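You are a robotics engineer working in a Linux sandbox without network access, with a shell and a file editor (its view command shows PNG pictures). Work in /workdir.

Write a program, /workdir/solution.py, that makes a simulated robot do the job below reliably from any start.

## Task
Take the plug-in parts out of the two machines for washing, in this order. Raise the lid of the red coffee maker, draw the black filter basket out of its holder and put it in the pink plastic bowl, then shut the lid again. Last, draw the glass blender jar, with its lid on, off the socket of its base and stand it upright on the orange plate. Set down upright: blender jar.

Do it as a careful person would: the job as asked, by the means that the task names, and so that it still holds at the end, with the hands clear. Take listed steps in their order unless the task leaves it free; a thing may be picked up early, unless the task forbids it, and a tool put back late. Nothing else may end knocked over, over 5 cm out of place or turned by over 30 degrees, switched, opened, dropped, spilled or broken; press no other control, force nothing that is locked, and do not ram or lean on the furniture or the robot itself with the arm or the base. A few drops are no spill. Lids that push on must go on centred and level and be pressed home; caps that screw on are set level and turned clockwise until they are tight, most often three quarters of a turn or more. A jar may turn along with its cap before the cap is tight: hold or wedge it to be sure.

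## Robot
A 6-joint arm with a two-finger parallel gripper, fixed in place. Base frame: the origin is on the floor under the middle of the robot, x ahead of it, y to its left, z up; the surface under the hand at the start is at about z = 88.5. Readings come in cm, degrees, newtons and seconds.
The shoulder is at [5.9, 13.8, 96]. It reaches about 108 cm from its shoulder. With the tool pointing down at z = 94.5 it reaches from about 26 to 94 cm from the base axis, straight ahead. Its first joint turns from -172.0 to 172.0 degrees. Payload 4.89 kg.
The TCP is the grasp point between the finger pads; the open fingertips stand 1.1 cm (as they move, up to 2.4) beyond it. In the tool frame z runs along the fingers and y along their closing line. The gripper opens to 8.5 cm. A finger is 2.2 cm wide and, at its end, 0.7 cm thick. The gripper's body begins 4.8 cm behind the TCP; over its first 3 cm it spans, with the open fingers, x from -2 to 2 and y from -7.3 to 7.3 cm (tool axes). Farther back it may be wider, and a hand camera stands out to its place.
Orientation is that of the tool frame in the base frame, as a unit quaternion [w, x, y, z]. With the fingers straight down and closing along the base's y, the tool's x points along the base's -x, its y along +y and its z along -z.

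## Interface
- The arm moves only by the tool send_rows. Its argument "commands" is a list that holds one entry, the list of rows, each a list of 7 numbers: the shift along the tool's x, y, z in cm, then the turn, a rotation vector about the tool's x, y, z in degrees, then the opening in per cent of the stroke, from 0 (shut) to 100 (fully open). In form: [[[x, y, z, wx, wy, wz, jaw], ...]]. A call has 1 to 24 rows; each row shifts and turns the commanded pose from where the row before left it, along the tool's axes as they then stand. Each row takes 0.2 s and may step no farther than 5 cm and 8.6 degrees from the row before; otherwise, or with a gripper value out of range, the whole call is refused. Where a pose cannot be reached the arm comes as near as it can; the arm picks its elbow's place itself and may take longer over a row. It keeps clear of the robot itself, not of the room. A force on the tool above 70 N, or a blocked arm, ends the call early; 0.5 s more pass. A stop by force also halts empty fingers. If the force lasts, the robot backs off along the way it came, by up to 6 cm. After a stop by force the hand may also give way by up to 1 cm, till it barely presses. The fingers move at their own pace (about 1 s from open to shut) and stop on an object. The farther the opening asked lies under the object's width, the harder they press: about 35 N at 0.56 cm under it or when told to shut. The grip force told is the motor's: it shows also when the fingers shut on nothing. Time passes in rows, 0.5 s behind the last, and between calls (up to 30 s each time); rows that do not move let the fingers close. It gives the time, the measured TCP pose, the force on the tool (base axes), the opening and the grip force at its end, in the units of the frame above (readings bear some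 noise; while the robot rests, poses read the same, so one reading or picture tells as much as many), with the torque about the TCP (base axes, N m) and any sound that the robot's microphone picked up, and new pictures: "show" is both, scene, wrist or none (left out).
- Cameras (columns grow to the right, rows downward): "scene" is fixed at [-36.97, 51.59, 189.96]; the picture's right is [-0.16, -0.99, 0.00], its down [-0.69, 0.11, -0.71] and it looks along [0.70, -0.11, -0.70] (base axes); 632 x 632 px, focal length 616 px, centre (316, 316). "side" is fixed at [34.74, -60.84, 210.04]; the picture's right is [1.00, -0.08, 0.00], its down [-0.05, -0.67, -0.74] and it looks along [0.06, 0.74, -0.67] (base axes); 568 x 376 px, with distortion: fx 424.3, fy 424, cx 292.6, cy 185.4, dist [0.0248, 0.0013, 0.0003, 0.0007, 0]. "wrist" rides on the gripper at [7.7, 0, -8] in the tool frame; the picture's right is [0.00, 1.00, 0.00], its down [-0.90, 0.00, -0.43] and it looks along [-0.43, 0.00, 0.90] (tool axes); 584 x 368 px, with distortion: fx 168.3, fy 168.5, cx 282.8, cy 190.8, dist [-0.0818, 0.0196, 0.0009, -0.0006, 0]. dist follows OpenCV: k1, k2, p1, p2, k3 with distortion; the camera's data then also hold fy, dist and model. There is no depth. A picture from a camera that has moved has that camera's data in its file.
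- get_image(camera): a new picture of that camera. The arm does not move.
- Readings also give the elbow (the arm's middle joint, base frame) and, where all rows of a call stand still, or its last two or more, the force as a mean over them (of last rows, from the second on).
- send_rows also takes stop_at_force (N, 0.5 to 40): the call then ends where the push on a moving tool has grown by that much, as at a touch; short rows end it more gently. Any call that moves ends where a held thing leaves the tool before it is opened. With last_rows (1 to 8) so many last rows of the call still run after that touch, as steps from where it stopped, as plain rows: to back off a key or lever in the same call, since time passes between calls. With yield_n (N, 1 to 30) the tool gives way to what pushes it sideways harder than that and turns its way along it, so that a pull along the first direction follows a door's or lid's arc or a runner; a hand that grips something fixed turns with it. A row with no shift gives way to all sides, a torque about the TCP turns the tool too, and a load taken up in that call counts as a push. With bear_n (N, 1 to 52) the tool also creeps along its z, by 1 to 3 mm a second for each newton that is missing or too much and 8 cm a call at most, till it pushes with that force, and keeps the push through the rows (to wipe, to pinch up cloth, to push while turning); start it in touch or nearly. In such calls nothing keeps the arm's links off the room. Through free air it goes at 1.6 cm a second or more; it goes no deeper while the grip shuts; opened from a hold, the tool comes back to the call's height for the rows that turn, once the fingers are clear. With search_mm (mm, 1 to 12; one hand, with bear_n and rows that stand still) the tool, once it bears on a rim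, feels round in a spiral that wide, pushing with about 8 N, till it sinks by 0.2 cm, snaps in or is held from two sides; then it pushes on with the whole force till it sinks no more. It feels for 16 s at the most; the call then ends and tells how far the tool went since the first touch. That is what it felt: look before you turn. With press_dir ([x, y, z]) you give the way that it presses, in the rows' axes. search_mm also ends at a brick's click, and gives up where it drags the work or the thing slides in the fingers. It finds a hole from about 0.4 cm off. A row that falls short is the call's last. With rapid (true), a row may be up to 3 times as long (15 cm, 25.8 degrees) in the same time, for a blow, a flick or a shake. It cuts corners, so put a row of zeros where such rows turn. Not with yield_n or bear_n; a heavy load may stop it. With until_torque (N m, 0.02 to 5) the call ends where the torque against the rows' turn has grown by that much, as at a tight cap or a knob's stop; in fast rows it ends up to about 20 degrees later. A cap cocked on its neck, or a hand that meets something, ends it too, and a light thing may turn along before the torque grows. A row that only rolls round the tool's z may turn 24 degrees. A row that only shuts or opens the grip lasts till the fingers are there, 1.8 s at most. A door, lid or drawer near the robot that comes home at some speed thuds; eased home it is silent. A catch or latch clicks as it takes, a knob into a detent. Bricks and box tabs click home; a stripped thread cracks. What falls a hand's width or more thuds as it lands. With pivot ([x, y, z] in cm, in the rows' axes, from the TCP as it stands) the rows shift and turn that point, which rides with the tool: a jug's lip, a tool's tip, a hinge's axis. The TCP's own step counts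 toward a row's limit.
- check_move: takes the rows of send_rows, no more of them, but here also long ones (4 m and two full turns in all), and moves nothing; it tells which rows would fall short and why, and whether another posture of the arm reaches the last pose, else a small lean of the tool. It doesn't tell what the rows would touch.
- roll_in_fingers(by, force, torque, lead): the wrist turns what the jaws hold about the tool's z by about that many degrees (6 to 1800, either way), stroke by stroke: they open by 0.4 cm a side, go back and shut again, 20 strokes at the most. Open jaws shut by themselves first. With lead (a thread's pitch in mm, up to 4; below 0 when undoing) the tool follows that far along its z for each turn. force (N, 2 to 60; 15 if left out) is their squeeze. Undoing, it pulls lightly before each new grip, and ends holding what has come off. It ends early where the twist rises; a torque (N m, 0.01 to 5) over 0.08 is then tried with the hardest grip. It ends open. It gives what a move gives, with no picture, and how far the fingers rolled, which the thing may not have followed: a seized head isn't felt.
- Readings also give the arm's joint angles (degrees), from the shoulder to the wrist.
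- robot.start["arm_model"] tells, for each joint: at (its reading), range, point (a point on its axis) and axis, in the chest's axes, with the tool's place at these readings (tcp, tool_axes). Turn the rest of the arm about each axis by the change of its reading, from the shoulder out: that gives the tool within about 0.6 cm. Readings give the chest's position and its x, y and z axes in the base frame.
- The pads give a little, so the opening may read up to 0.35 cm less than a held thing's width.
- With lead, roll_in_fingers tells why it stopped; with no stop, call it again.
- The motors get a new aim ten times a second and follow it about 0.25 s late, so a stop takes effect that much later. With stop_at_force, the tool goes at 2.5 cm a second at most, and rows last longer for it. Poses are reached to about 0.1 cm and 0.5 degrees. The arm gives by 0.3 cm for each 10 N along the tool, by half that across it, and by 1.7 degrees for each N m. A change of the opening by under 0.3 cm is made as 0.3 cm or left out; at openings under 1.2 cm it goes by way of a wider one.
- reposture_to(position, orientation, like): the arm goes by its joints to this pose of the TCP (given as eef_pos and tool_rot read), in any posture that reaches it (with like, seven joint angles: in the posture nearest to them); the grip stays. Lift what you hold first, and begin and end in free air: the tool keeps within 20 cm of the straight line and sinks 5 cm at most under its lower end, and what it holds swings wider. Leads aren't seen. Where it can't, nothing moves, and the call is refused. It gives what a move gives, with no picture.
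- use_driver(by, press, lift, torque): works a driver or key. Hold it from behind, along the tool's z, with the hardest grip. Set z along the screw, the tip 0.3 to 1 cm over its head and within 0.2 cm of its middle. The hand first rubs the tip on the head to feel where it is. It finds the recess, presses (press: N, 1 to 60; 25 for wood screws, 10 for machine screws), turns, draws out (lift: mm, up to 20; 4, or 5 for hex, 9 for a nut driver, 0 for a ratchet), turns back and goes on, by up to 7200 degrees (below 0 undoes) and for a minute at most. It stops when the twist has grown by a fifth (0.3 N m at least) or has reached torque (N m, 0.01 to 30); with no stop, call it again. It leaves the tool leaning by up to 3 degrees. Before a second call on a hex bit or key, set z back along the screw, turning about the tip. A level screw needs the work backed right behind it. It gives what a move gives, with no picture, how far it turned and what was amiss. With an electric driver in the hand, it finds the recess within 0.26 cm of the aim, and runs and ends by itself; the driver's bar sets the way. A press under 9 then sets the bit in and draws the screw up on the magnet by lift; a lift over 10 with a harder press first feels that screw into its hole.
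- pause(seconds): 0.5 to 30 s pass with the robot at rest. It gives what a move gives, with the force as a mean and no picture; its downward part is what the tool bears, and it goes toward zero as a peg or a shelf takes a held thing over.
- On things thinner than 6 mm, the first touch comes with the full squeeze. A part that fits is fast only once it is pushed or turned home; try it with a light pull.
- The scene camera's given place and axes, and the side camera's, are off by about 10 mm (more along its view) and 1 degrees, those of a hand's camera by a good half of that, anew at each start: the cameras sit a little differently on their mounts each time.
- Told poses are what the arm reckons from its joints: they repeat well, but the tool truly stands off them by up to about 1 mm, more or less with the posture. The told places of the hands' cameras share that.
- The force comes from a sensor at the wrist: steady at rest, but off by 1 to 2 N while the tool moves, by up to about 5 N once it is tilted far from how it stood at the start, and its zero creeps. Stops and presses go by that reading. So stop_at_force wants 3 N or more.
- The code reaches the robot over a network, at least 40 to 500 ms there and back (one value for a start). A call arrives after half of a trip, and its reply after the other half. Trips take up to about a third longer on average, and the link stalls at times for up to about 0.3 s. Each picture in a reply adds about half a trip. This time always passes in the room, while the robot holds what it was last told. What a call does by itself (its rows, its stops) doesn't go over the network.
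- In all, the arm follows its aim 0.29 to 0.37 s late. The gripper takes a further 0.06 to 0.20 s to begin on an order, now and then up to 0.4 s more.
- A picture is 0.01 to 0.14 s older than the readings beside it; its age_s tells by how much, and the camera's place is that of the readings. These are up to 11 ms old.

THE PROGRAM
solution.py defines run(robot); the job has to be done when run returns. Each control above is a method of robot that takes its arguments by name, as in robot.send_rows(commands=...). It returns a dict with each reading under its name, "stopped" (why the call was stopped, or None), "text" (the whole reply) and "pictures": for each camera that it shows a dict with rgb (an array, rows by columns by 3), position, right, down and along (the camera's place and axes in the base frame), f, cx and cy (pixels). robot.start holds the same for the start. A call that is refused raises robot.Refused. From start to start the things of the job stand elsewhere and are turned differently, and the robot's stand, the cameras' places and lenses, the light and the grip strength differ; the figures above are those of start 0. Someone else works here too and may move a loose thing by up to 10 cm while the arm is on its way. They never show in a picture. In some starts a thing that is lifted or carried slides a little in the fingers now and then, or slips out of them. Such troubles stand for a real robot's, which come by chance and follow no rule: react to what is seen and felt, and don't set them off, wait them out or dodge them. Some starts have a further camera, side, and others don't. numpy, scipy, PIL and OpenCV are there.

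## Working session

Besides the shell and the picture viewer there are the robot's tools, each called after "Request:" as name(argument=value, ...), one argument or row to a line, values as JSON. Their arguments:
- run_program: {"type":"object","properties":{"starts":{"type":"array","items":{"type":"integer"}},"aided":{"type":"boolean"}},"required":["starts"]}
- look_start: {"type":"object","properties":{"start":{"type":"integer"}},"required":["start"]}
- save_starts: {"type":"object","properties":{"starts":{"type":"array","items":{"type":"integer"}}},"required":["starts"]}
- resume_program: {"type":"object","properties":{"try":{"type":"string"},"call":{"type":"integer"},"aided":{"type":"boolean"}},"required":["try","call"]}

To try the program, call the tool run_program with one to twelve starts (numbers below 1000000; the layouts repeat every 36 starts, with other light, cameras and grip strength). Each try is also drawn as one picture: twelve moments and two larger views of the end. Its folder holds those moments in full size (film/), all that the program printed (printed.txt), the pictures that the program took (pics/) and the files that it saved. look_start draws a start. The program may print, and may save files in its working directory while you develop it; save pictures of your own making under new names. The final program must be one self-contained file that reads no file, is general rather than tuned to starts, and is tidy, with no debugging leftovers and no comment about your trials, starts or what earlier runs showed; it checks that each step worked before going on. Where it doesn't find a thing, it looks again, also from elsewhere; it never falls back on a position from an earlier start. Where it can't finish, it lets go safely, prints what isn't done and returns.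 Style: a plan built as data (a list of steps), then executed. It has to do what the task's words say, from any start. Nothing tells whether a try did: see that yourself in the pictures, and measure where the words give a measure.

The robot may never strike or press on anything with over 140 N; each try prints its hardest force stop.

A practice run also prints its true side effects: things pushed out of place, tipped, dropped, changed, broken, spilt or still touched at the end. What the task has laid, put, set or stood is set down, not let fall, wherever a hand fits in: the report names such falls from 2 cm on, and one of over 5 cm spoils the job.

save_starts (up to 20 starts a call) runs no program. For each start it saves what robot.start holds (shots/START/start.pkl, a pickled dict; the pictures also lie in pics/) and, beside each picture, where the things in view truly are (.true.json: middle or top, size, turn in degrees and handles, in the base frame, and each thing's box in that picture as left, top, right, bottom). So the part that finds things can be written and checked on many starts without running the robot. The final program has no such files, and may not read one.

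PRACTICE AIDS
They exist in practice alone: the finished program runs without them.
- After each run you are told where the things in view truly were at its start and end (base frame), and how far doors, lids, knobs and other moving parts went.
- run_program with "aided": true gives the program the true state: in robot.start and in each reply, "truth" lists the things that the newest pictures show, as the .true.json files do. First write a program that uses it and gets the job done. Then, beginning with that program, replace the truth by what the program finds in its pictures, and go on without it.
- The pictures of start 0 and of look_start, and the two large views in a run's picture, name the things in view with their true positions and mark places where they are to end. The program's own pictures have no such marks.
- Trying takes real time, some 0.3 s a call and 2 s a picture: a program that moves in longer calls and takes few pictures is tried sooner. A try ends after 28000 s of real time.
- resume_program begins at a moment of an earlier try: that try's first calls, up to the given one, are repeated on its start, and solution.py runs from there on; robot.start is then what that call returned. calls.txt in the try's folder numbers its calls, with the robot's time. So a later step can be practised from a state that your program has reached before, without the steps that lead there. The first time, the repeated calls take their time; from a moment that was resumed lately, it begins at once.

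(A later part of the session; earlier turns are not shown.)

View /workdir/dev/m1.png

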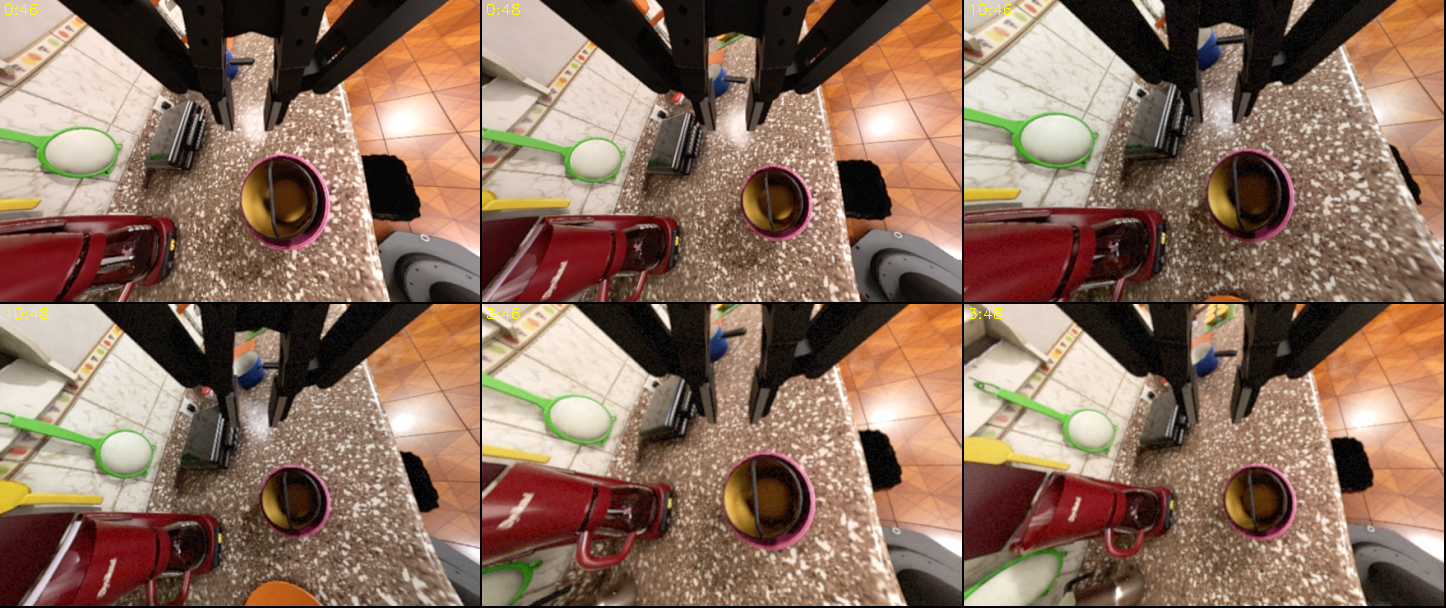

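```bash
cd /workdir; ls; ls dev src; cat dev/build.sh; wc -l src/*; cat src/a_geometry.py src/b_camera.py src/c_shapes.py
```

```text
dev
pics
runs
shots
solution.py
src
start0
dev:
base.py
build.sh
cal0.py
cal1.py
cam.py
col.py
crops.py
g1.py
geo.py
geo2.py
geo3.py
harness.py
lib.py
m1.png
m2.png
m_scene0.png
m_wrist0.png
meas.py
mock.py
mock2.py
mont.py
mover.py
sh.py
show.py
t1.py
t2.py
t3.py
t4.py
tab.py
tab2.py
x1.py
x2.py
x3.py
x4.py
x5.py

src:
a_geometry.py
b_camera.py
c_shapes.py
d_arm.py
e_steps.py
f_plan.py
#!/bin/bash
cd /workdir
if [ "$1" = final ]; then cat src/[a-z]_*.py > solution.py; else cat src/[a-z]_*.py dev/harness.py > solution.py; fi
python -c "import ast;ast.parse(open('solution.py').read())" && wc -l solution.py
   68 src/a_geometry.py
  118 src/b_camera.py
  185 src/c_shapes.py
  156 src/d_arm.py
  409 src/e_steps.py
   49 src/f_plan.py
  985 total
"""Take the filter basket and the blender jar out of their machines for washing.

Lengths are in cm, angles in degrees and forces in N, all in the robot's base frame.
The things are found with the wrist camera, by fitting their shapes to the pictures.
"""
from collections import namedtuple
from contextlib import suppress

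import cv2
import numpy as np
from scipy.ndimage import map_coordinates
from scipy.optimize import least_squares
from scipy.spatial.transform import Rotation

UP = np.array([0.0, 0.0, 1.0])


class Trouble(Exception):
    """A step did not work."""


# ---------------------------------------------------------------- geometry

def unit(v):
    return v / np.linalg.norm(v, axis=-1, keepdims=True)


def heading(angle):
    """Level unit vectors at these angles from the base's x."""
    a = np.radians(angle)
    return np.stack([np.cos(a), np.sin(a), np.zeros_like(a)], axis=-1)


def bearing(v):
    return np.degrees(np.arctan2(v[..., 1], v[..., 0]))


def level(v):
    return v * [1.0, 1.0, 0.0]


def wrap(angle):
    return (angle + 180) % 360 - 180


def turn(axis, angle):
    return Rotation.from_rotvec(np.radians(angle) * np.asarray(axis, float)).as_matrix()


def tool_axes(yaw, pitch, roll=0.0):
    """Tool frame with the fingers down (pitch 0) or raised towards yaw (level at 90)."""
    return turn(UP, yaw) @ turn([0, 1, 0], -pitch) @ np.diag([-1.0, 1.0, -1.0]) @ turn(UP, roll)


def steps(reach, step):
    return np.arange(-reach, reach + step / 2, step)


def grid(middle, reach, step):
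    """Level square grid of points round a middle."""
    x, y = np.meshgrid(steps(reach, step), steps(reach, step))
    return middle + np.stack([x.ravel(), y.ravel(), np.zeros(x.size)], axis=-1)


def ramp(x, zero, one):
    return np.clip((x - zero) / (one - zero), 0, 1)


# ---------------------------------------------------------------- pictures

class View:
    """One picture with its camera, split into the colour layers that tell the things apart."""

    def __init__(self, picture, on_wrist=True):
        self.told_place = np.array(picture["position"], float)
        told = np.column_stack([picture["right"], picture["down"], picture["along"]])
        self.told_axes = Rotation.from_matrix(told).as_matrix()
        self.focal = np.array([picture["f"], picture.get("fy", picture["f"])], float)
        self.centre = np.array([picture["cx"], picture["cy"]], float) - 0.5
        self.dist = np.array(picture.get("dist", np.zeros(5)), float)
        self.shift(np.zeros(6))
        self.rgb = np.asarray(picture["rgb"], np.uint8)
        self.clear = self.beside_gripper() if on_wrist else np.ones(self.rgb.shape[:2], bool)
        self.layers = self.split()
        self.marks = None

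    def shift(self, offset):
        """Put the camera off its told place by [x, y, z, turns about x, y, z] in its own axes."""
        self.place = self.told_place + self.told_axes @ offset[:3]
        self.axes = self.told_axes @ Rotation.from_rotvec(np.radians(offset[3:])).as_matrix()

    def beside_gripper(self):
        rows, columns = np.indices(self.rgb.shape[:2])
        x = (columns - self.centre[0]) / self.focal[0]
        y = (rows - self.centre[1]) / self.focal[1]
        return (y < 0.11) | (np.abs(x) > 0.5 + 1.15 * y)

    def split(self):
        r, g, b = cv2.split(cv2.GaussianBlur(self.rgb.astype(np.float32), (0, 0), 0.7))
        excess = np.maximum(r - np.minimum(g, b), 0)
        purity, hue = excess / (r + 6), (b - g) / (excess + 3)
        layers = {
            "red": ramp(purity, 0.42, 0.62) * ramp(hue, -0.22, -0.12) * ramp(hue, 0.24, 0.14),
            "pink": ramp(purity, 0.25, 0.42) * ramp(hue, 0.07, 0.15) * ramp(hue, 1.1, 0.9),
            "orange": ramp(purity, 0.55, 0.72) * ramp(hue, -0.72, -0.6) * ramp(hue, -0.14, -0.24),
            "gold": ramp(purity, 0.3, 0.6) * ramp(hue, -0.15, -0.3),
            "dark": -np.log((r + g + b) / 3 + 10),
            "cool": np.minimum(np.log((g + 10) / (r + 10)), 0.2) / 0.06,
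        }
        return {name: np.where(self.clear, layer, np.nan).astype(np.float32)
                for name, layer in layers.items()}

    def project(self, points):
        local = (points - self.place) @ self.axes
        depth = np.maximum(local[..., 2], 1e-3)
        x, y = local[..., 0] / depth, local[..., 1] / depth
        r2 = np.minimum(x * x + y * y, 9)
        k1, k2, p1, p2, k3 = self.dist
        gain = 1 + r2 * (k1 + r2 * (k2 + r2 * k3))
        bent = np.stack([x * gain + 2 * p1 * x * y + p2 * (r2 + 2 * x * x),
                         y * gain + 2 * p2 * x * y + p1 * (r2 + 2 * y * y)], axis=-1)
        return bent * self.focal + self.centre

    def rays(self, pixels):
        """Directions of these pixels in the camera's own axes."""
        matrix = np.diag([*self.focal, 1.0])
        matrix[:2, 2] = self.centre
        flat = cv2.undistortPointsIter(np.reshape(pixels, (-1, 1, 2)), matrix, self.dist, None, None,
                                       (cv2.TERM_CRITERIA_COUNT, 30, 0)).reshape(-1, 2)
        return unit(np.column_stack([flat, np.ones(len(flat))]))

    def sample(self, layer, points):
        """The layer's values at points in the room; NaN where the picture doesn't show them."""
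        pixels = np.clip(self.project(points), -9, 9999)
        return map_coordinates(self.layers[layer], [pixels[..., 1], pixels[..., 0]],
                               order=1, cval=np.nan, prefilter=False)

    def contrast(self, layer, inside, outside, full=1.0):
        """By how much the layer is stronger at the inside points than at their partners outside."""
        return np.clip((self.sample(layer, inside) - self.sample(layer, outside)) / full, -1, 1)

    def landmarks(self):
        """Pixel directions and descriptors of the picture's distinct spots."""
        if self.marks is None:
            grey = cv2.cvtColor(self.rgb, cv2.COLOR_RGB2GRAY)
            finder = cv2.SIFT_create(contrastThreshold=0.02, enable_precise_upscale=True)
            spots, descriptors = finder.detectAndCompute(grey, self.clear.astype(np.uint8))
            enough = len(spots) > 1
            self.marks = (self.rays([s.pt for s in spots]), descriptors) if enough else ()
        return self.marks


def ray_miss(first, second, rays_first, rays_second):
    """By how many pixels matched rays of two views miss each other."""
    a, b = rays_first @ first.axes.T, rays_second @ second.axes.T
    base = unit(second.place - first.place)
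    across_a, across_b = np.cross(base, a), np.cross(base, b)
    spread = np.sqrt(np.sum(across_a ** 2 + across_b ** 2, axis=1))
    return first.focal[0] * np.sum(across_a * b, axis=1) / spread


def mount_offset(views):
    """How the wrist camera sits off its told place: so that the rays of matched spots meet."""
    pairs = []
    for i, first in enumerate(views):
        for second in views[:i]:
            apart = np.linalg.norm(first.place - second.place)
            if not (2 < apart < 45 and first.landmarks() and second.landmarks()):
                continue
            (rays_a, marks_a), (rays_b, marks_b) = first.landmarks(), second.landmarks()
            found = [best for best, next_best in cv2.BFMatcher().knnMatch(marks_a, marks_b, k=2)
                     if best.distance < 0.75 * next_best.distance]
            a, b = rays_a[[m.queryIdx for m in found]], rays_b[[m.trainIdx for m in found]]
            near = np.abs(ray_miss(first, second, a, b)) < 5
            pairs.append((first, second, a[near], b[near]))

    def misses(offset):
        for view in views:
            view.shift(offset)
        return np.concatenate([ray_miss(*pair) / 0.4 for pair in pairs] + [offset / 0.5])

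    offset = least_squares(misses, np.zeros(6), loss="cauchy").x
    misses(offset)
    return offset


# ---------------------------------------------------------------- shapes of the things

COUNTER = 88.5
HOLDER_Z, HOLDER_RADIUS = (109.5, 118.0), (5.7, 7.25)
LOGO_Z = 114.8
HINGE_BACK, HINGE_Z = 12.46, 118.8
LID_RADIUS, TAB_END, TAB_WIDTH = 7.9, 21.7, 4.2
BAIL_Z, BAIL_HEIGHT = 117.4, 9.2
BASKET_RADIUS, BASKET_HEIGHT = 5.6, 8.1
BOWL_RADIUS, BOWL_Z, BOWL_FLOOR = 7.7, 94.8, 89.2
PLATE_RADIUS, PLATE_Z, PLATE_FLOOR = 11.6, 90.3, 89.1
JAR_FOOT_Z = 102.0
JAR_WALL_Z, JAR_WALL_RADIUS = (106.0, 124.0), (4.45, 5.85)
JAR_LID_Z, JAR_LID_RADIUS = 125.9, 6.5
COLLAR_Z, COLLAR_RADIUS = 102.4, 5.7
BAR_RADIUS = 9.4

# A cue pairs points just inside and just outside an edge of a round thing. Each point is
# (radius, angle from the side that faces the camera, height); 90 degrees is the silhouette.
Cue = namedtuple("Cue", "layer inside outside")
FLANKS = np.array([[-90.0], [90.0]])
ALL_ROUND = np.arange(0.0, 360.0, 10.0)
NEAR_SIDE = np.arange(-60.0, 61.0, 20.0)


def edge(layer, radius, angles, z, gap):
    return Cue(layer, (radius - gap, angles, z), (radius + gap, angles, z))


def bowl_shape(gap):
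    return [edge("pink", BOWL_RADIUS, ALL_ROUND, BOWL_Z, gap)]


def plate_shape(gap):
    return [edge("orange", PLATE_RADIUS, ALL_ROUND, PLATE_Z, gap)]


def basket_shape(gap):
    return [edge("gold", BASKET_RADIUS, ALL_ROUND, BOWL_FLOOR + BASKET_HEIGHT, gap)]


def holder_shape(gap):
    z = np.linspace(110.0, 117.0, 8)
    front = np.interp(116.5, HOLDER_Z, HOLDER_RADIUS)
    return [edge("red", np.interp(z, HOLDER_Z, HOLDER_RADIUS), FLANKS, z, gap),
            Cue("red", (front, NEAR_SIDE, 116.5), (0.0, NEAR_SIDE, 124.0))]


def jar_shape(gap, foot=JAR_FOOT_Z):
    drop = JAR_FOOT_Z - foot
    z, lid = np.linspace(113.0, 122.0, 7), JAR_LID_Z - drop
    return [edge("cool", np.interp(z, JAR_WALL_Z, JAR_WALL_RADIUS), FLANKS, z - drop, gap),
            edge("dark", JAR_LID_RADIUS, FLANKS, lid + np.array([-0.15, 0.15]), gap),
            Cue("dark", (JAR_LID_RADIUS - 0.5, NEAR_SIDE, lid), (JAR_LID_RADIUS, NEAR_SIDE, lid - 3)),
            Cue("dark", (JAR_LID_RADIUS - 0.5, NEAR_SIDE, lid), (JAR_LID_RADIUS, NEAR_SIDE + 180, lid + 1.5))]


def blender_shape(gap):
    collar = (COLLAR_RADIUS, NEAR_SIDE, COLLAR_Z)
    return jar_shape(gap) + [Cue("dark", collar, (COLLAR_RADIUS - 1.5, NEAR_SIDE, COLLAR_Z + 3))]


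def round_points(view, middles, spec):
    radius, angle, z = (a.ravel() for a in np.broadcast_arrays(*spec))
    away = level(view.place - middles)
    distance = np.linalg.norm(away, axis=1, keepdims=True) + 1e-6
    narrowing = np.degrees(np.arcsin(np.minimum(radius / distance, 0.5)))
    around = bearing(away)[:, None] + angle - np.sin(np.radians(angle)) * narrowing
    return middles[:, None] + radius[:, None] * heading(around) + z[:, None] * UP


def pooled(contrasts, views_needed):
    """Mean over views and points; what is seen in fewer views than needed counts for less."""
    stack = np.stack(contrasts)
    seen = np.sum(np.isfinite(stack), axis=(0, 2))
    return np.nansum(stack, axis=(0, 2)) / np.maximum(seen, views_needed * stack.shape[2])


def fit_of(shape, views, middles, gap, views_needed):
    return np.mean([pooled([view.contrast(cue.layer, round_points(view, middles, cue.inside),
                                          round_points(view, middles, cue.outside))
                            for view in views], views_needed) for cue in shape(gap)], axis=0)


def peak(candidates, scores):
    """The middle of the best candidates, and the best score."""
    best = np.max(scores)
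    weights = np.maximum(scores - (best - 0.03 * abs(best) - 1e-9), 0)
    return np.average(candidates, axis=0, weights=weights), best


def locate(shape, views, middle, reach, views_needed=1.0):
    """Where within reach of the middle the round shape fits the views best, and how well (0 to 1)."""
    middle = level(np.asarray(middle, float))
    for step, gap in ((2.0, 2.0), (0.5, 1.0)):
        middles = grid(middle, reach, step)
        middle, reach = middles[np.argmax(fit_of(shape, views, middles, gap, views_needed))], 3 * step
    middles = grid(middle, 1.0, 0.1)
    middle, _ = peak(middles, fit_of(shape, views, middles, 0.35, views_needed))
    return middle, fit_of(shape, views, middle[None], 1.0, views_needed)[0]


def logo_side(views, axis):
    """The bearing of the white logo on the holder's front, and how clearly it shows."""
    def on_holder(angles, z):
        return axis + np.interp(z, HOLDER_Z, HOLDER_RADIUS) * heading(angles) + z * UP

    def fit(view, sides):
        letters, ends = sides[:, None] + steps(16, 4), sides[:, None] + np.array([-23, 23])
        band = np.minimum(*(view.contrast("red", on_holder(letters, LOGO_Z + rise), on_holder(letters, LOGO_Z))
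                            for rise in (-1.4, 1.4)))
        band = np.hstack([band, view.contrast("red", on_holder(ends, LOGO_Z),
                                              on_holder(sides[:, None] + np.array([-15, 15]), LOGO_Z))])
        facing = np.abs(wrap(sides - bearing(view.place - axis))) < 45
        return np.where(facing[:, None], band, np.nan)

    sides = bearing(views[-1].place - axis) + steps(90, 0.5)
    return peak(sides, pooled([fit(view, sides) for view in views], 1.0))


def bar_fit(views, bars):
    """How well an upright glass bar at each of these places fits the views."""
    spine = bars[:, None] + np.linspace(113.0, 121.0, 17)[:, None] * UP
    fits = []
    for view in views:
        side = np.cross(UP, unit(level(bars - view.place)))[:, None]
        flanks = [pooled([view.contrast("cool", spine + way * 0.45 * side, spine + way * 1.2 * side)], 0.6)
                  for way in (-1, 1)]
        fits.append(np.minimum(*flanks) + 0.25 * (flanks[0] + flanks[1]))
    return np.mean(fits, axis=0) / 1.5


def handle_side(views, axis):
    """The bearing of the jar's handle from its axis, and how clearly it shows."""
    sides = np.arange(0.0, 360.0, 2.0)
    rough = sides[np.argmax(bar_fit(views, axis + BAR_RADIUS * heading(sides)))]
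    sides = rough + steps(8, 0.25)
    return peak(sides, bar_fit(views, axis + BAR_RADIUS * heading(sides)))


def bail_lie(views, axis):
    """The direction of the basket's bail across the holder (0 to 180), and how clearly it shows."""
    angles, offsets = (a.ravel() for a in np.meshgrid(np.arange(0.0, 180.0, 1.0), steps(0.6, 0.15)))
    along, across = heading(angles)[:, None], heading(angles + 90)[:, None]
    spine = axis + BAIL_Z * UP + offsets[:, None, None] * across + steps(3.5, 0.25)[:, None] * along
    flanks = [pooled([view.contrast("cool", spine, spine + way * 0.8 * across, 7) for view in views], 0.5)
              for way in (-1, 1)]
    doubled, fit = peak(heading(2 * angles), np.minimum(*flanks))
    return bearing(doubled) / 2 % 180, fit


class CoffeeMaker:
    """The machine's pose: the axis of its holder, and the heading from its front to its hinge."""

    def __init__(self, axis, yaw):
        self.axis, self.yaw = axis, yaw
        self.back, self.left = heading(yaw), heading(yaw + 90)

    def ahead(self, distance, z):
        return self.axis - distance * self.back + z * UP

    def on_lid(self, angle, along, above=0.0, aside=0.0):
        """A point that rides with the lid when it is raised by this angle, measured from the hinge."""
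        angle, along, above, aside = (np.asarray(a, float)[..., None] for a in (angle, along, above, aside))
        cos, sin = np.cos(np.radians(angle)), np.sin(np.radians(angle))
        return (self.ahead(-HINGE_BACK, HINGE_Z) + along * (sin * UP - cos * self.back)
                + above * (cos * UP + sin * self.back) + aside * self.left)

    def raised_lid(self, views):
        """The angle and sideways offset of the lid when it stands up, and how clearly it shows."""
        def outline(gap):
            rim = heading(np.concatenate([np.arange(25.0, 91.0, 5.0), -np.arange(25.0, 91.0, 5.0)]))
            disc = [HINGE_BACK, 0] + (LID_RADIUS + gap) * rim[:, :2]
            tab_end = [(TAB_END + gap, aside) for aside in steps(1.5, 0.5)]
            tab_sides = [(TAB_END - back, way * (TAB_WIDTH / 2 + gap)) for back in (0.4, 0.9) for way in (-1, 1)]
            return np.vstack([disc, tab_end, tab_sides]).T

        angles, offsets = (a.reshape(-1, 1) for a in np.meshgrid(np.arange(25.0, 90.0, 0.5), steps(1.5, 0.1)))
        inside, outside = (self.on_lid(angles, along, 0, aside + offsets)
                           for along, aside in (outline(-0.3), outline(0.3)))
        fits = pooled([view.contrast("dark", inside, outside, 1.5) for view in views], 0.8)
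        (angle, offset), fit = peak(np.hstack([angles, offsets]), fits)
        return angle, offset, fit
```

```bash
cd /workdir; cat src/d_arm.py; cat dev/harness.py
```

```text
# ---------------------------------------------------------------- the arm

Pose = namedtuple("Pose", "place axes")
JOINTS = [0, 1, 3, 4, 5, 6]
FINGERTIP, FINGER_HALF_WIDTH = 2.4, 1.1


class Slipped(Trouble):
    """What was held has left the fingers."""


def with_tip(point, axes, tip):
    """The pose that brings this point of the tool (tool axes) to a point of the room."""
    return Pose(point - axes @ np.asarray(tip, float), axes)


def between(start, end, share):
    swing = Rotation.from_matrix(start.axes.T @ end.axes).as_rotvec()
    return Pose(start.place + share * (end.place - start.place),
                start.axes @ Rotation.from_rotvec(share * swing).as_matrix())


def apart(start, end):
    return (np.linalg.norm(end.place - start.place),
            np.degrees(Rotation.from_matrix(start.axes.T @ end.axes).magnitude()))


class Linkage:
    """The arm's geometry, to tell beforehand how comfortably it reaches a pose."""

    def __init__(self, start):
        model = start["arm_model"]
        chest, chest_axes = np.array(start["chest position"]), np.array(start["chest axes"]).T
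        self.zero = np.array(model["at"])[JOINTS]
        self.low, self.high = np.array(model["range"])[JOINTS].T
        self.points = np.array(model["point"])[JOINTS] @ chest_axes.T + chest
        self.directions = unit(np.array(model["axis"])[JOINTS]) @ chest_axes.T
        tool = Rotation.from_matrix(chest_axes @ np.array(model["tool_axes"]).T).as_matrix()
        self.tool = Pose(chest_axes @ np.array(model["tcp"]) + chest, tool)
        self.foot = level(self.points[0])

    def forward(self, joints):
        """The tool's pose, and how it changes with each joint."""
        axes, shift, points, directions = np.eye(3), np.zeros(3), [], []
        for point, direction, angle in zip(self.points, self.directions, joints - self.zero):
            points.append(axes @ point + shift)
            directions.append(axes @ direction)
            swing = cv2.Rodrigues(direction * np.radians(angle))[0]
            axes, shift = axes @ swing, shift + axes @ (point - swing @ point)
        pose = Pose(axes @ self.tool.place + shift, axes @ self.tool.axes)
        return pose, np.vstack([np.cross(directions, pose.place - points).T, 30 * np.array(directions).T])

    def solve(self, goal, joints):
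        for _ in range(40):
            pose, slope = self.forward(joints)
            miss = np.concatenate([goal.place - pose.place, 30 * cv2.Rodrigues(goal.axes @ pose.axes.T)[0].ravel()])
            if np.linalg.norm(miss) < 0.05:
                return joints
            change = np.degrees(np.linalg.solve(slope.T @ slope + 0.5 * np.eye(6), slope.T @ miss))
            joints = np.clip(joints + change * min(1, 20 / np.abs(change).max()), self.low, self.high)
        return None

    def strain(self, joints, poses):
        """How far into the margins of its joints the arm gets on straight ways through the poses."""
        worst, start = 0.0, self.forward(joints)[0]
        for end in poses:
            for share in np.linspace(0.2, 1, 5):
                joints = self.solve(between(start, end, share), joints)
                if joints is None:
                    return np.inf
                _, shoulder, elbow, _, wrist, roll = joints
                over = [(-18 - shoulder) / 2, elbow - 138, 28 - elbow, abs(wrist - 90) - 50, abs(roll) - 150]
                worst = max(worst, np.sum(np.maximum(over, 0)))
            start = end
        return worst


class Arm:
    """Straight moves, the grip and the wrist camera."""

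    def __init__(self, robot):
        self.robot, self.linkage = robot, Linkage(robot.start)
        self.jaw, self.mount, self.views = 100.0, np.zeros(6), []
        self.read(robot.start)

    def read(self, reply):
        w, x, y, z = reply["tool_rot"]
        self.pose = Pose(np.array(reply["eef_pos"], float), Rotation.from_quat([x, y, z, w]).as_matrix())
        self.joints = np.array(reply["joint angles"], float)[JOINTS]
        self.force = np.array(reply.get("mean force") or reply["wrist_force"], float)
        self.moment, self.width = np.array(reply["moment"], float), reply["width"]

    def shifted(self, shift):
        return Pose(self.pose.place + shift, self.pose.axes)

    def strain(self, *poses):
        return self.linkage.strain(self.joints, poses)

    def send(self, rows, **options):
        reply = self.robot.send_rows(commands=[[[*map(float, row), float(self.jaw)] for row in rows]], **options)
        self.read(reply)
        if "left the tool" in (reply["stopped"] or ""):
            raise Slipped("what was held has left the fingers")
        return reply

    def move(self, *poses, step=4.0, feel=None, jaw=None):
        """Go straight through the poses, step cm a row. With feel, stop at a touch of that force and tell so."""
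        if jaw is not None:
            self.jaw = jaw
        rows, here = [], self.pose
        for goal in poses:
            distance, angle = apart(here, goal)
            count = int(np.ceil(max(distance / step, angle / min(7.0, 2.5 * step), 1e-3)))
            way = [between(here, goal, i / count) for i in range(count + 1)]
            rows += [np.concatenate([a.axes.T @ (b.place - a.place),
                                     Rotation.from_matrix(a.axes.T @ b.axes).as_rotvec(degrees=True)])
                     for a, b in zip(way, way[1:])]
            here = goal
        for first in range(0, len(rows), 24):
            stopped = self.send(rows[first:first + 24], **({"stop_at_force": feel} if feel else {}))["stopped"]
            if stopped and feel and "force" in stopped:
                return True
            if stopped:
                raise Trouble(f"the arm was {stopped}")
        distance, angle = apart(self.pose, here)
        if distance > 2 or angle > 5:
            raise Trouble("the arm fell short of its goal")
        return False

    def grip(self, jaw):
        """Set the opening in per cent; gives the width at which the fingers came to rest."""
        self.jaw = jaw
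        self.send([np.zeros(6)])
        return self.width

    def weigh(self):
        """Stand still for a steady reading; gives the upward force on the tool."""
        self.send([np.zeros(6)] * 3)
        return self.force[2]

    def look(self, *poses, jaw=None, step=4.0):
        """The wrist camera's view, after going through the poses."""
        if poses:
            self.move(*poses, jaw=jaw, step=step)
        view = View(self.send([np.zeros(6)], show="wrist")["pictures"]["wrist"])
        view.shift(self.mount)
        if self.jaw == 100:
            self.views.append(view)
        return view

    def calibrate(self):
        self.mount = mount_offset(self.views[-20:])
        for view in self.views:
            view.shift(self.mount)




# ================================================================ practice harness
import pickle as _pickle, sys as _sys
_TRACE = []
def _where():
    f, names = _sys._getframe(2), []
    while f:
        n = f.f_code.co_name
        if n not in ('send', 'run', '_run', 'carry_out', '<lambda>', '<module>', 'wrapped', '<listcomp>') and f.f_globals is globals(): names.append(n if len(names) else n); last = f
        f = f.f_back
    return '<'.join(names[:3])
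def _fmt(x):
    if isinstance(x, (tuple, list)): return '(' + ' '.join(_fmt(y) for y in x) + ')'
    if isinstance(x, np.ndarray): return '[' + ' '.join('%.2f' % y for y in x.ravel()) + ']'
    return '%.2f' % x if isinstance(x, (float, np.floating)) else str(x)
def _wrap(fn, name):
    def wrapped(*a, **k):
        out = fn(*a, **k)
        _TRACE.append('      = %s %s %s' % (name, getattr(a[0], '__name__', ''), _fmt(out)))
        return out
    return wrapped
for _n in ('locate', 'logo_side', 'handle_side', 'bail_lie', 'mount_offset', 'peak_bar'):
    if _n in globals(): globals()[_n] = _wrap(globals()[_n], _n)
CoffeeMaker.raised_lid = _wrap(CoffeeMaker.raised_lid, 'lid')
class _Spy:
    def __init__(s, robot):
        s.robot, s.start, s.Refused, s.log, s.n, s.last = robot, robot.start, robot.Refused, [], 0, {}
        s.truth(robot.start)
    def truth(s, r):
        for t in r.get('truth') or []:
            key = {k: t[k] for k in ('centre', 'yaw', 'tilt', 'now') if k in t}
            if t['name'] in ('plastic bowl', 'plastic plate', 'filter basket', 'blender jar', 'blender base', 'coffee maker', 'coffee maker lid', 'blender lid') and s.last.get(t['name']) != key:
                s.last[t['name']] = key; _TRACE.append('      TRUE %s %s' % (t['name'], ' '.join(str(v) for v in key.values())))
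    def note(s, r, k):
        s.n += 1; w = _where(); q = np.array(r['joint angles'])[JOINTS].round().astype(int)
        heard = [l for l in r['text'].split('\n') if 'sound' in l or 'heard' in l]
        _TRACE.append('%d %.0fs %s p%s F%s M%s w%.2f q%s %s %s %s' % (s.n, r['t'], w, r['eef_pos'], r.get('mean force') or r['wrist_force'], r['moment'], r['width'], q.tolist(), 'feel%s' % k['stop_at_force'] if 'stop_at_force' in k else '', (r['stopped'] or '')[:60], ' '.join(heard)))
        if r.get('pictures'): s.log.append(dict(tag=str(s.n), where=w, r=dict(r))); s.truth(r)
        return r
    def send_rows(s, **k): return s.note(s.robot.send_rows(**k), k)
    def get_image(s, **k): return s.note(s.robot.get_image(**k), k)
    def __getattr__(s, n): return getattr(s.robot, n)
_run = run
def run(robot):
    spy = _Spy(robot)
    try: _run(spy)
    finally:
        open('trace.txt', 'w').write('\n'.join(_TRACE).replace(', ', ' ') + '\n'); _pickle.dump(spy.log, open('log.pkl', 'wb'))
```

```bash
cd /workdir; cat src/e_steps.py src/f_plan.py
```

```text
# ---------------------------------------------------------------- finding the things

Target = namedtuple("Target", "name shape good_fit")
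HOLDER = Target("coffee maker", holder_shape, 0.45)
BLENDER = Target("blender", blender_shape, 0.45)
BOWL = Target("bowl", bowl_shape, 0.4)
PLATE = Target("plate", plate_shape, 0.4)


class Job:
    """The arm, and what is known about the things so far."""

    def __init__(self, robot):
        self.arm = Arm(robot)
        self.places = {}
        self.machine = None
        self.lid_home = False
        self.carrying = False

    def bearing_of(self, place):
        return float(bearing(place - self.arm.linkage.foot))

    def near_base(self, azimuth, radius, z, pitch, roll=0.0):
        """A pose close to the robot, with the tool raised outwards."""
        return Pose(self.arm.linkage.foot + radius * heading(azimuth) + z * UP, tool_axes(azimuth, pitch, roll))

    def swing_to(self, azimuth, radius, z, pitch, roll=0.0):
        """Poses that lead round the robot to one close to it."""
        start = self.bearing_of(self.arm.pose.place)
        count = int(abs(azimuth - start) // 45)
        on_the_way = np.linspace(start, azimuth, count + 2)[1:-1]
        return ([self.near_base(a, 48, 123, 38) for a in on_the_way]
                + [self.near_base(azimuth, radius, z, pitch, roll)])

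    def spot(self, target, views, near, reach, views_needed=1.0):
        """Note where the views show the target; tells whether they do."""
        place, fit = locate(target.shape, views, near, reach, views_needed)
        if fit >= target.good_fit:
            self.places[target] = place
        return fit >= target.good_fit

    def find(self, target, lookouts, views_needed=0.4):
        """Look for the target round its last place, from one lookout after the other."""
        for pose in lookouts:
            if self.arm.strain(pose) < 15:
                if self.spot(target, [self.arm.look(pose, step=2.5)], self.places[target], 14, views_needed):
                    return self.places[target]
        raise Trouble(f"the {target.name} is not to be seen")


def facing(place, yaw, distance, z, pitch):
    """A pose at a distance from a place, with the tool raised towards it."""
    return Pose(place - distance * heading(yaw) + z * UP, tool_axes(yaw, pitch))


def survey(job):
    """Sweep the counter with the wrist camera, and more widely for what is still missing."""
    arm = job.arm
    arm.move(Pose(level(arm.pose.place) + 120 * UP, arm.pose.axes), jaw=100)
    here = job.bearing_of(arm.pose.place)
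    arm.move(job.near_base(here, 48, 122, 35))
    way = 1 if here < 0 else -1
    sweeps = [[(-40 * way, 133, 64, 0), (0, 133, 64, 0), (40 * way, 133, 64, 0),
               (25 * way, 120, 20, 35), (-25 * way, 120, 20, -35)],
              [(-60 * way, 120, 22, 0), (-20 * way, 129, 55, 0), (20 * way, 129, 55, 0), (60 * way, 120, 22, 0)],
              [(70 * way, 133, 64, 0), (0, 120, 10, 0), (-70 * way, 133, 64, 0)]]
    for sweep in sweeps:
        for azimuth, z, pitch, roll in sweep:
            arm.look(*job.swing_to(azimuth, 52 if pitch > 45 else 44, z, pitch, roll))
        arm.calibrate()
        for target, views_needed in ((HOLDER, 1.5), (BLENDER, 1.5), (BOWL, 0.7), (PLATE, 0.7)):
            job.spot(target, arm.views, arm.linkage.foot + 30 * heading(0), 90, views_needed)
        if all_found(job):
            return


def all_found(job):
    return all(target in job.places for target in (HOLDER, BLENDER, BOWL, PLATE))


# ---------------------------------------------------------------- the coffee maker's lid

def measure_coffee_maker(job):
    """Look at the machine from both sides and from its front, for its axis and its heading."""
    arm, views = job.arm, []
    arm.move(*job.swing_to(job.bearing_of(job.places[HOLDER]), 50, 125, 45), jaw=100)
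    for aside in (-22, 25, 0):
        rough = job.places[HOLDER]
        views.append(arm.look(facing(rough, job.bearing_of(rough) + aside, 22, 129.5, 54)))
        job.spot(HOLDER, views + arm.views[:-len(views)] * (len(views) < 2), rough, 16)
    arm.calibrate()
    if not job.spot(HOLDER, views, job.places[HOLDER], 6):
        raise Trouble("the coffee maker is not to be seen")
    side, fit = logo_side(views, job.places[HOLDER])
    if fit < 0.4:
        raise Trouble("the coffee maker's front is not to be seen")
    views.append(arm.look(front_lookout(CoffeeMaker(job.places[HOLDER], side + 180))))
    job.spot(HOLDER, views, job.places[HOLDER], 2)
    job.machine = CoffeeMaker(job.places[HOLDER], logo_side(views, job.places[HOLDER])[0] + 180)


def front_lookout(machine):
    return Pose(machine.ahead(14, 126), tool_axes(machine.yaw - 5, 62))


def see_lid(job):
    """The angle and sideways offset of the lid; the angle is None if the lid does not stand up."""
    machine = job.machine
    view = job.arm.look(Pose(machine.ahead(12, 136), tool_axes(machine.yaw - 3, 82)), jaw=100)
    angle, offset, fit = machine.raised_lid([view])
    return (angle, offset) if fit > 0.25 else (None, 0.0)


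def raise_lid(job):
    """Put the shut fingertips under the lid's tab and push it up along its arc."""
    arm, machine = job.arm, job.machine
    axes = tool_axes(machine.yaw - 8, 80)

    def under(angle, along):
        return with_tip(machine.on_lid(angle, along, -0.3), axes, [-FINGER_HALF_WIDTH, 0, FINGERTIP])

    arm.move(front_lookout(machine), under(-1, 25), jaw=0)
    arm.move(under(-1, 20.7), step=1, feel=6)
    arc = [under(angle, np.interp(angle, [5, 14], [20.7, 19.3])) for angle in np.linspace(2, 79, 21)]
    arm.move(*arc, step=2, feel=10)
    arm.move(arm.shifted(-4 * machine.back))


def lid_is_up(job):
    angle, _ = see_lid(job)
    return angle is not None and angle > 70


def pull_lid_forward(job, angle, offset):
    """Pinch the tab by its sides and draw the lid half way down, where the fingers get behind it."""
    arm, machine = job.arm, job.machine
    axes = tool_axes(machine.yaw, 85)

    def at_tab(angle, short=1.1):
        return with_tip(machine.on_lid(angle, 21.0, 0, offset), axes, [0, 0, short])

    arm.move(at_tab(angle, 8), jaw=85)
    arm.move(at_tab(angle), step=1.5, feel=6)
    arm.grip(49)
    with suppress(Slipped):
        arm.move(*map(at_tab, np.linspace(angle, 45, 10)[1:]), step=1.5, feel=15)
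    arm.grip(85)
    arm.move(arm.shifted(-5 * machine.back))


def shut_lid(job):
    """Bring the lid down along its arc with the shut fingertips and press it home."""
    arm, machine = job.arm, job.machine
    arm.move(Pose(machine.ahead(20, 128), tool_axes(machine.yaw - 10, 55)), jaw=100)
    angle, offset = see_lid(job)
    if angle is not None and angle > 48:
        pull_lid_forward(job, angle, offset)
        if (see_lid(job)[0] or 0) > 50:
            raise Trouble("the lid did not come forward")
    axes, tip = tool_axes(machine.yaw - 5, 78), np.array([FINGER_HALF_WIDTH, 0, FINGERTIP])

    def over(angle, along=20.0):
        return with_tip(machine.on_lid(angle, along, 0.4), axes, tip)

    arm.move(over(44, 27), jaw=0)
    arm.move(over(54, 24), over(54), feel=8, step=2)
    arm.move(*map(over, np.linspace(50, 6, 12)), step=2, feel=8)
    touched = arm.move(over(-3), step=0.4, feel=5)
    job.lid_home = touched and (arm.pose.place + arm.pose.axes @ tip)[2] < HINGE_Z + 1.2
    arm.move(arm.shifted(3 * UP), front_lookout(machine))


def lid_is_shut(job):
    return job.lid_home and see_lid(job)[0] is None


# ---------------------------------------------------------------- the filter basket

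BAIL_IN_FINGERS = [0, 0, 1.0]


def across_bail(machine, bail, pitch):
    """Tool axes that lean away from the raised lid and close across the bail, the camera left or in front."""
    fingers = tool_axes(machine.yaw, pitch)[:, 2]
    closing = unit(np.cross(fingers, heading(bail)))
    if np.cross(closing, fingers) @ heading(machine.yaw + 125) < 0:
        closing = -closing
    return np.column_stack([np.cross(closing, fingers), closing, fingers])


def draw_basket(job):
    """Take the basket by its bail and draw it out of the holder, clear of the raised lid."""
    arm, machine = job.arm, job.machine
    view = arm.look(Pose(machine.ahead(10, 131), tool_axes(machine.yaw, 58)),
                    Pose(machine.ahead(0, 124.5), tool_axes(machine.yaw, 40)), jaw=100)
    bail, fit = bail_lie([view], machine.axis)
    if fit < 0.25:
        arm.move(Pose(machine.ahead(12, 131), tool_axes(machine.yaw, 58)))
        raise Trouble("the basket's bail is not to be seen in the holder")

    def at_bail(pitch, rise=0.0, ahead=0.0):
        return with_tip(machine.ahead(ahead, BAIL_Z + rise), across_bail(machine, bail, pitch), BAIL_IN_FINGERS)

    arm.move(at_bail(42, 7, 2.5), at_bail(30, 3.5, 2), jaw=30)
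    arm.move(at_bail(30), step=1, feel=6)
    job.carrying = True
    if not 0.3 < arm.grip(0) < 1.2:
        raise Slipped("the fingers missed the bail")
    arm.move(at_bail(30, 4), at_bail(38, 7, 1), at_bail(52, 11.8, 2.5), step=1.5, feel=10)
    arm.move(at_bail(52, 11.8, 17), step=2.5)
    return across_bail(machine, bail, 30)


def lower_basket(job, axes):
    """Carry the basket over the bowl, wherever that now stands, and set it down in it."""
    arm = job.arm

    def over_bowl(height, aside=0.0):
        point = job.places[BOWL] + (BOWL_FLOOR + BAIL_HEIGHT + height) * UP
        return with_tip(point - aside * unit(level(axes[:, 0])), axes, BAIL_IN_FINGERS)

    def cost(swing):
        nonlocal axes
        axes = turn(UP, swing) @ upright
        return arm.strain(over_bowl(19, 8), over_bowl(0)) + abs(swing) / 10

    upright = axes
    axes = turn(UP, min(range(-100, 41, 20), key=cost)) @ upright
    job.find(BOWL, [over_bowl(19, aside) for aside in (8, 18, -4)])
    for _ in range(4):
        aim = job.places[BOWL]
        arm.move(over_bowl(14), step=2.5)
        if np.linalg.norm(job.find(BOWL, [over_bowl(8), over_bowl(14, 8), over_bowl(19, 18)]) - aim) > 2:
            continue
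        arm.move(over_bowl(8), step=2)
        if not arm.move(over_bowl(2.5), step=1, feel=4):
            arm.move(over_bowl(-1.5), step=0.3, feel=3)
        if arm.pose.place[2] < over_bowl(2.5).place[2]:
            return
        arm.move(arm.shifted(8 * UP), step=2)
    raise Trouble("the basket does not go down into the bowl")


def move_basket(job):
    arm = job.arm
    lower_basket(job, draw_basket(job))
    arm.grip(30)
    job.carrying = False
    arm.move(arm.shifted(-4 * arm.pose.axes[:, 2]), step=1, feel=4)


def basket_is_in_bowl(job):
    arm, axes = job.arm, job.arm.pose.axes
    above = job.places[BOWL] - 4 * unit(level(axes[:, 2])) - 5 * unit(level(axes[:, 0]))
    for z in (112, 120):
        view = arm.look(Pose(above + z * UP, axes))
        basket, fit = locate(basket_shape, [view], job.places[BOWL], 12, 0.6)
        inside = fit > 0.3 and job.spot(BOWL, [view], basket, 2, 0.4)
        if inside:
            break
    arm.move(Pose(above + 120 * UP, axes))
    return inside


# ---------------------------------------------------------------- the blender jar

GRIP_Z, JAR_LIFT = 119.0, 5.5
BAR_IN_FINGERS = [0, 0, 0.4]
JAR_GRIPS = [(56, 20), (60, 18), (64, 15), (68, 12)]
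JAR_SAG = 5.0


def measure_jar(job):
    """Look at the blender from three sides; gives its views and the bearing of the jar's handle."""
    arm, views = job.arm, []
    arm.move(*job.swing_to(job.bearing_of(job.places[BLENDER]), 52, 126, 58), jaw=100)
    for aside in (28, 4, -20):
        rough = job.places[BLENDER]
        views.append(arm.look(facing(rough, job.bearing_of(rough) + aside, 20, 133, 64)))
        job.spot(BLENDER, views, rough, 12)
    arm.calibrate()
    if not job.spot(BLENDER, views, job.places[BLENDER], 4):
        raise Trouble("the blender jar is not to be seen")
    handle, fit = handle_side(views, job.places[BLENDER])
    if fit < 0.25:
        raise Trouble("the jar's handle is not to be seen")
    return views, handle


def draw_jar(job):
    """Take the jar by the bar of its handle, one finger through it, and lift it off the socket.

    Gives the upward force on the empty tool's hanging load and the side on which the jar hangs.
    """
    arm = job.arm
    views, handle = measure_jar(job)
    axis = job.places[BLENDER]
    side = np.sign(wrap(handle - job.bearing_of(axis)))
    bar = axis + BAR_RADIUS * heading(handle)

    def at_bar(short=0.0, rise=0.0):
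        return with_tip(bar + (GRIP_Z + rise) * UP, axes, np.add(BAR_IN_FINGERS, [0, 0, short]))

    for pitch, askew in JAR_GRIPS:
        axes = tool_axes(handle - side * (90 + askew), pitch)
        if arm.strain(at_bar(10), at_bar(0, 3)) < 1:
            break
    for short in (10, 5):
        views.append(arm.look(at_bar(short), jaw=36))
        bars = grid(bar, 1.0, 0.05)
        bar, fit = peak(bars, bar_fit(views, bars))
    if bar_fit(views[-1:], bar[None])[0] < 0.15:
        arm.move(at_bar(12))
        raise Trouble("the jar's handle is not where it was")
    arm.move(at_bar(4))
    if arm.move(at_bar(), step=0.5, feel=5) and apart(arm.pose, at_bar())[0] > 1:
        arm.move(at_bar(12), step=1.5)
        raise Trouble("the fingers met the jar's handle")
    job.carrying = True
    if not 1.1 < arm.grip(0) < 2.3:
        raise Slipped("the fingers missed the jar's handle")
    arm.weigh()
    unloaded = arm.moment
    lift = next((rise for rise in (JAR_LIFT, 5.0, 4.5) if arm.strain(at_bar(0, rise)) < 15), 4.0)
    arm.move(at_bar(0, lift), step=0.5, feel=25)
    arm.weigh()
    if np.linalg.norm(level(arm.moment - unloaded)) < 0.3 or arm.pose.place[2] < at_bar(0, lift - 1).place[2]:
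        raise Slipped("the jar did not come along")
    arm.move(arm.shifted(-18 * heading(handle - side * 90)), step=1.5)
    return Pose(axes.T @ (axis + JAR_FOOT_Z * UP - at_bar().place), axes)


def lower_jar(job, hold):
    """Carry the jar over the plate, wherever that now stands, and set it down on it."""
    arm = job.arm
    sag = turn(np.cross(UP, unit(level(hold.axes[:, 2]))), JAR_SAG)
    foot, upright = hold.axes.T @ sag @ hold.axes @ hold.place, sag.T @ hold.axes

    def over_plate(height, swing, back=0.0):
        axes = turn(UP, swing) @ upright
        point = job.places[PLATE] + (PLATE_FLOOR + height) * UP - back * unit(level(axes[:, 2]))
        return with_tip(point, axes, foot)

    def best_swing():
        return min(range(-80, 41, 10), key=lambda swing: abs(swing) / 10 + arm.strain(
            over_plate(13, swing), over_plate(0, swing), over_plate(0, swing, 4)))

    swing = best_swing()
    arm.move(over_plate(14, swing), step=1.5)
    for _ in range(4):
        aim = job.places[PLATE]
        lookouts = [over_plate(6, swing), over_plate(10, swing, 12), over_plate(10, swing - 40, 6),
                    over_plate(10, swing + 40, 6), over_plate(14, swing, 22)]
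        if np.linalg.norm(job.find(PLATE, lookouts, 0.3) - aim) < 2:
            break
        swing = best_swing()
    arm.move(over_plate(5.5, swing), step=1.5)
    hanging = arm.weigh()
    if not arm.move(over_plate(-2, swing), step=0.3, feel=5):
        raise Trouble("the jar did not meet the plate")
    for _ in range(12):
        if arm.weigh() - hanging > 7:
            break
        arm.move(arm.shifted(-0.15 * UP))


def leave_handle(job):
    """Open, and draw the inner finger out of the handle without lifting it."""
    arm = job.arm
    for jaw in (19, 22, 38):
        arm.grip(jaw)
    job.carrying = False
    back = -unit(level(arm.pose.axes[:, 2]))
    arm.move(arm.shifted(-1.0 * UP), step=0.5, feel=6)
    out = arm.shifted(4.5 * back)
    for _ in range(4):
        if not arm.move(out, step=0.5, feel=4):
            return arm.move(arm.shifted(-5 * arm.pose.axes[:, 2]), step=1.5, feel=4)
        out = Pose(out.place - 0.7 * UP, out.axes)
        arm.move(arm.shifted(-0.7 * UP - 0.3 * back), step=0.5, feel=6)
    raise Trouble("the finger does not come out of the jar's handle")


def look_at_plate(job):
    """See the plate again with an empty hand."""
    azimuth = job.bearing_of(job.places[PLATE])
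    job.arm.move(*job.swing_to(azimuth, 46, 121, 25), jaw=100)
    job.find(PLATE, [job.near_base(azimuth + aside, 42, 120, pitch) for aside, pitch in ((0, 12), (20, 25), (-20, 25))],
             0.6)


def move_jar(job):
    lower_jar(job, draw_jar(job))
    leave_handle(job)


def jar_is_on_plate(job):
    arm, plate = job.arm, job.places[PLATE]
    yaw = bearing(arm.pose.axes[:, 2])
    views = []
    for z, pitch in ((122, 56), (126, 48)):
        views.append(arm.look(Pose(level(arm.pose.place) + z * UP, tool_axes(yaw, pitch))))
        jar, fit = locate(lambda gap: jar_shape(gap, PLATE_FLOOR), views, plate, 8)
        job.spot(PLATE, views, plate, 4, 0.4)
        if fit > 0.3 and np.linalg.norm(jar - job.places[PLATE]) < 5:
            return True
    return False


# ---------------------------------------------------------------- the plan

Step = namedtuple("Step", "name act worked tries")

PLAN = [
    Step("find the machines, the bowl and the plate", survey, all_found, 1),
    Step("measure the coffee maker", measure_coffee_maker, lambda job: job.machine is not None, 2),
    Step("raise the coffee maker's lid", raise_lid, lid_is_up, 3),
    Step("put the filter basket in the bowl", move_basket, basket_is_in_bowl, 4),
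    Step("shut the coffee maker's lid", shut_lid, lid_is_shut, 3),
    Step("find the plate again", look_at_plate, lambda job: True, 2),
    Step("stand the blender jar on the plate", move_jar, jar_is_on_plate, 3),
]


def let_go(job):
    """Set down what is still held, open and draw the fingers back."""
    arm = job.arm
    if not job.carrying:
        return
    with suppress(Trouble):
        if arm.width > 0.3:
            arm.move(Pose(level(arm.pose.place) + (COUNTER + 6) * UP, arm.pose.axes), step=0.5, feel=7)
    job.carrying = False
    arm.grip(36)
    arm.move(arm.shifted(-6 * arm.pose.axes[:, 2]), step=1, feel=6)


def carry_out(job, step):
    for _ in range(step.tries):
        try:
            step.act(job)
            if step.worked(job):
                return True
            print(f"{step.name}: the check shows that it did not work")
        except (Trouble, job.arm.robot.Refused) as trouble:
            print(f"{step.name}: {trouble}")
            with suppress(Trouble, job.arm.robot.Refused):
                let_go(job)
    return False


def run(robot):
    job = Job(robot)
    for number, step in enumerate(PLAN):
        if not carry_out(job, step):
            print("Not done: " + "; ".join(left.name for left in PLAN[number:]))
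            return
        print(f"Done: {step.name}")
```

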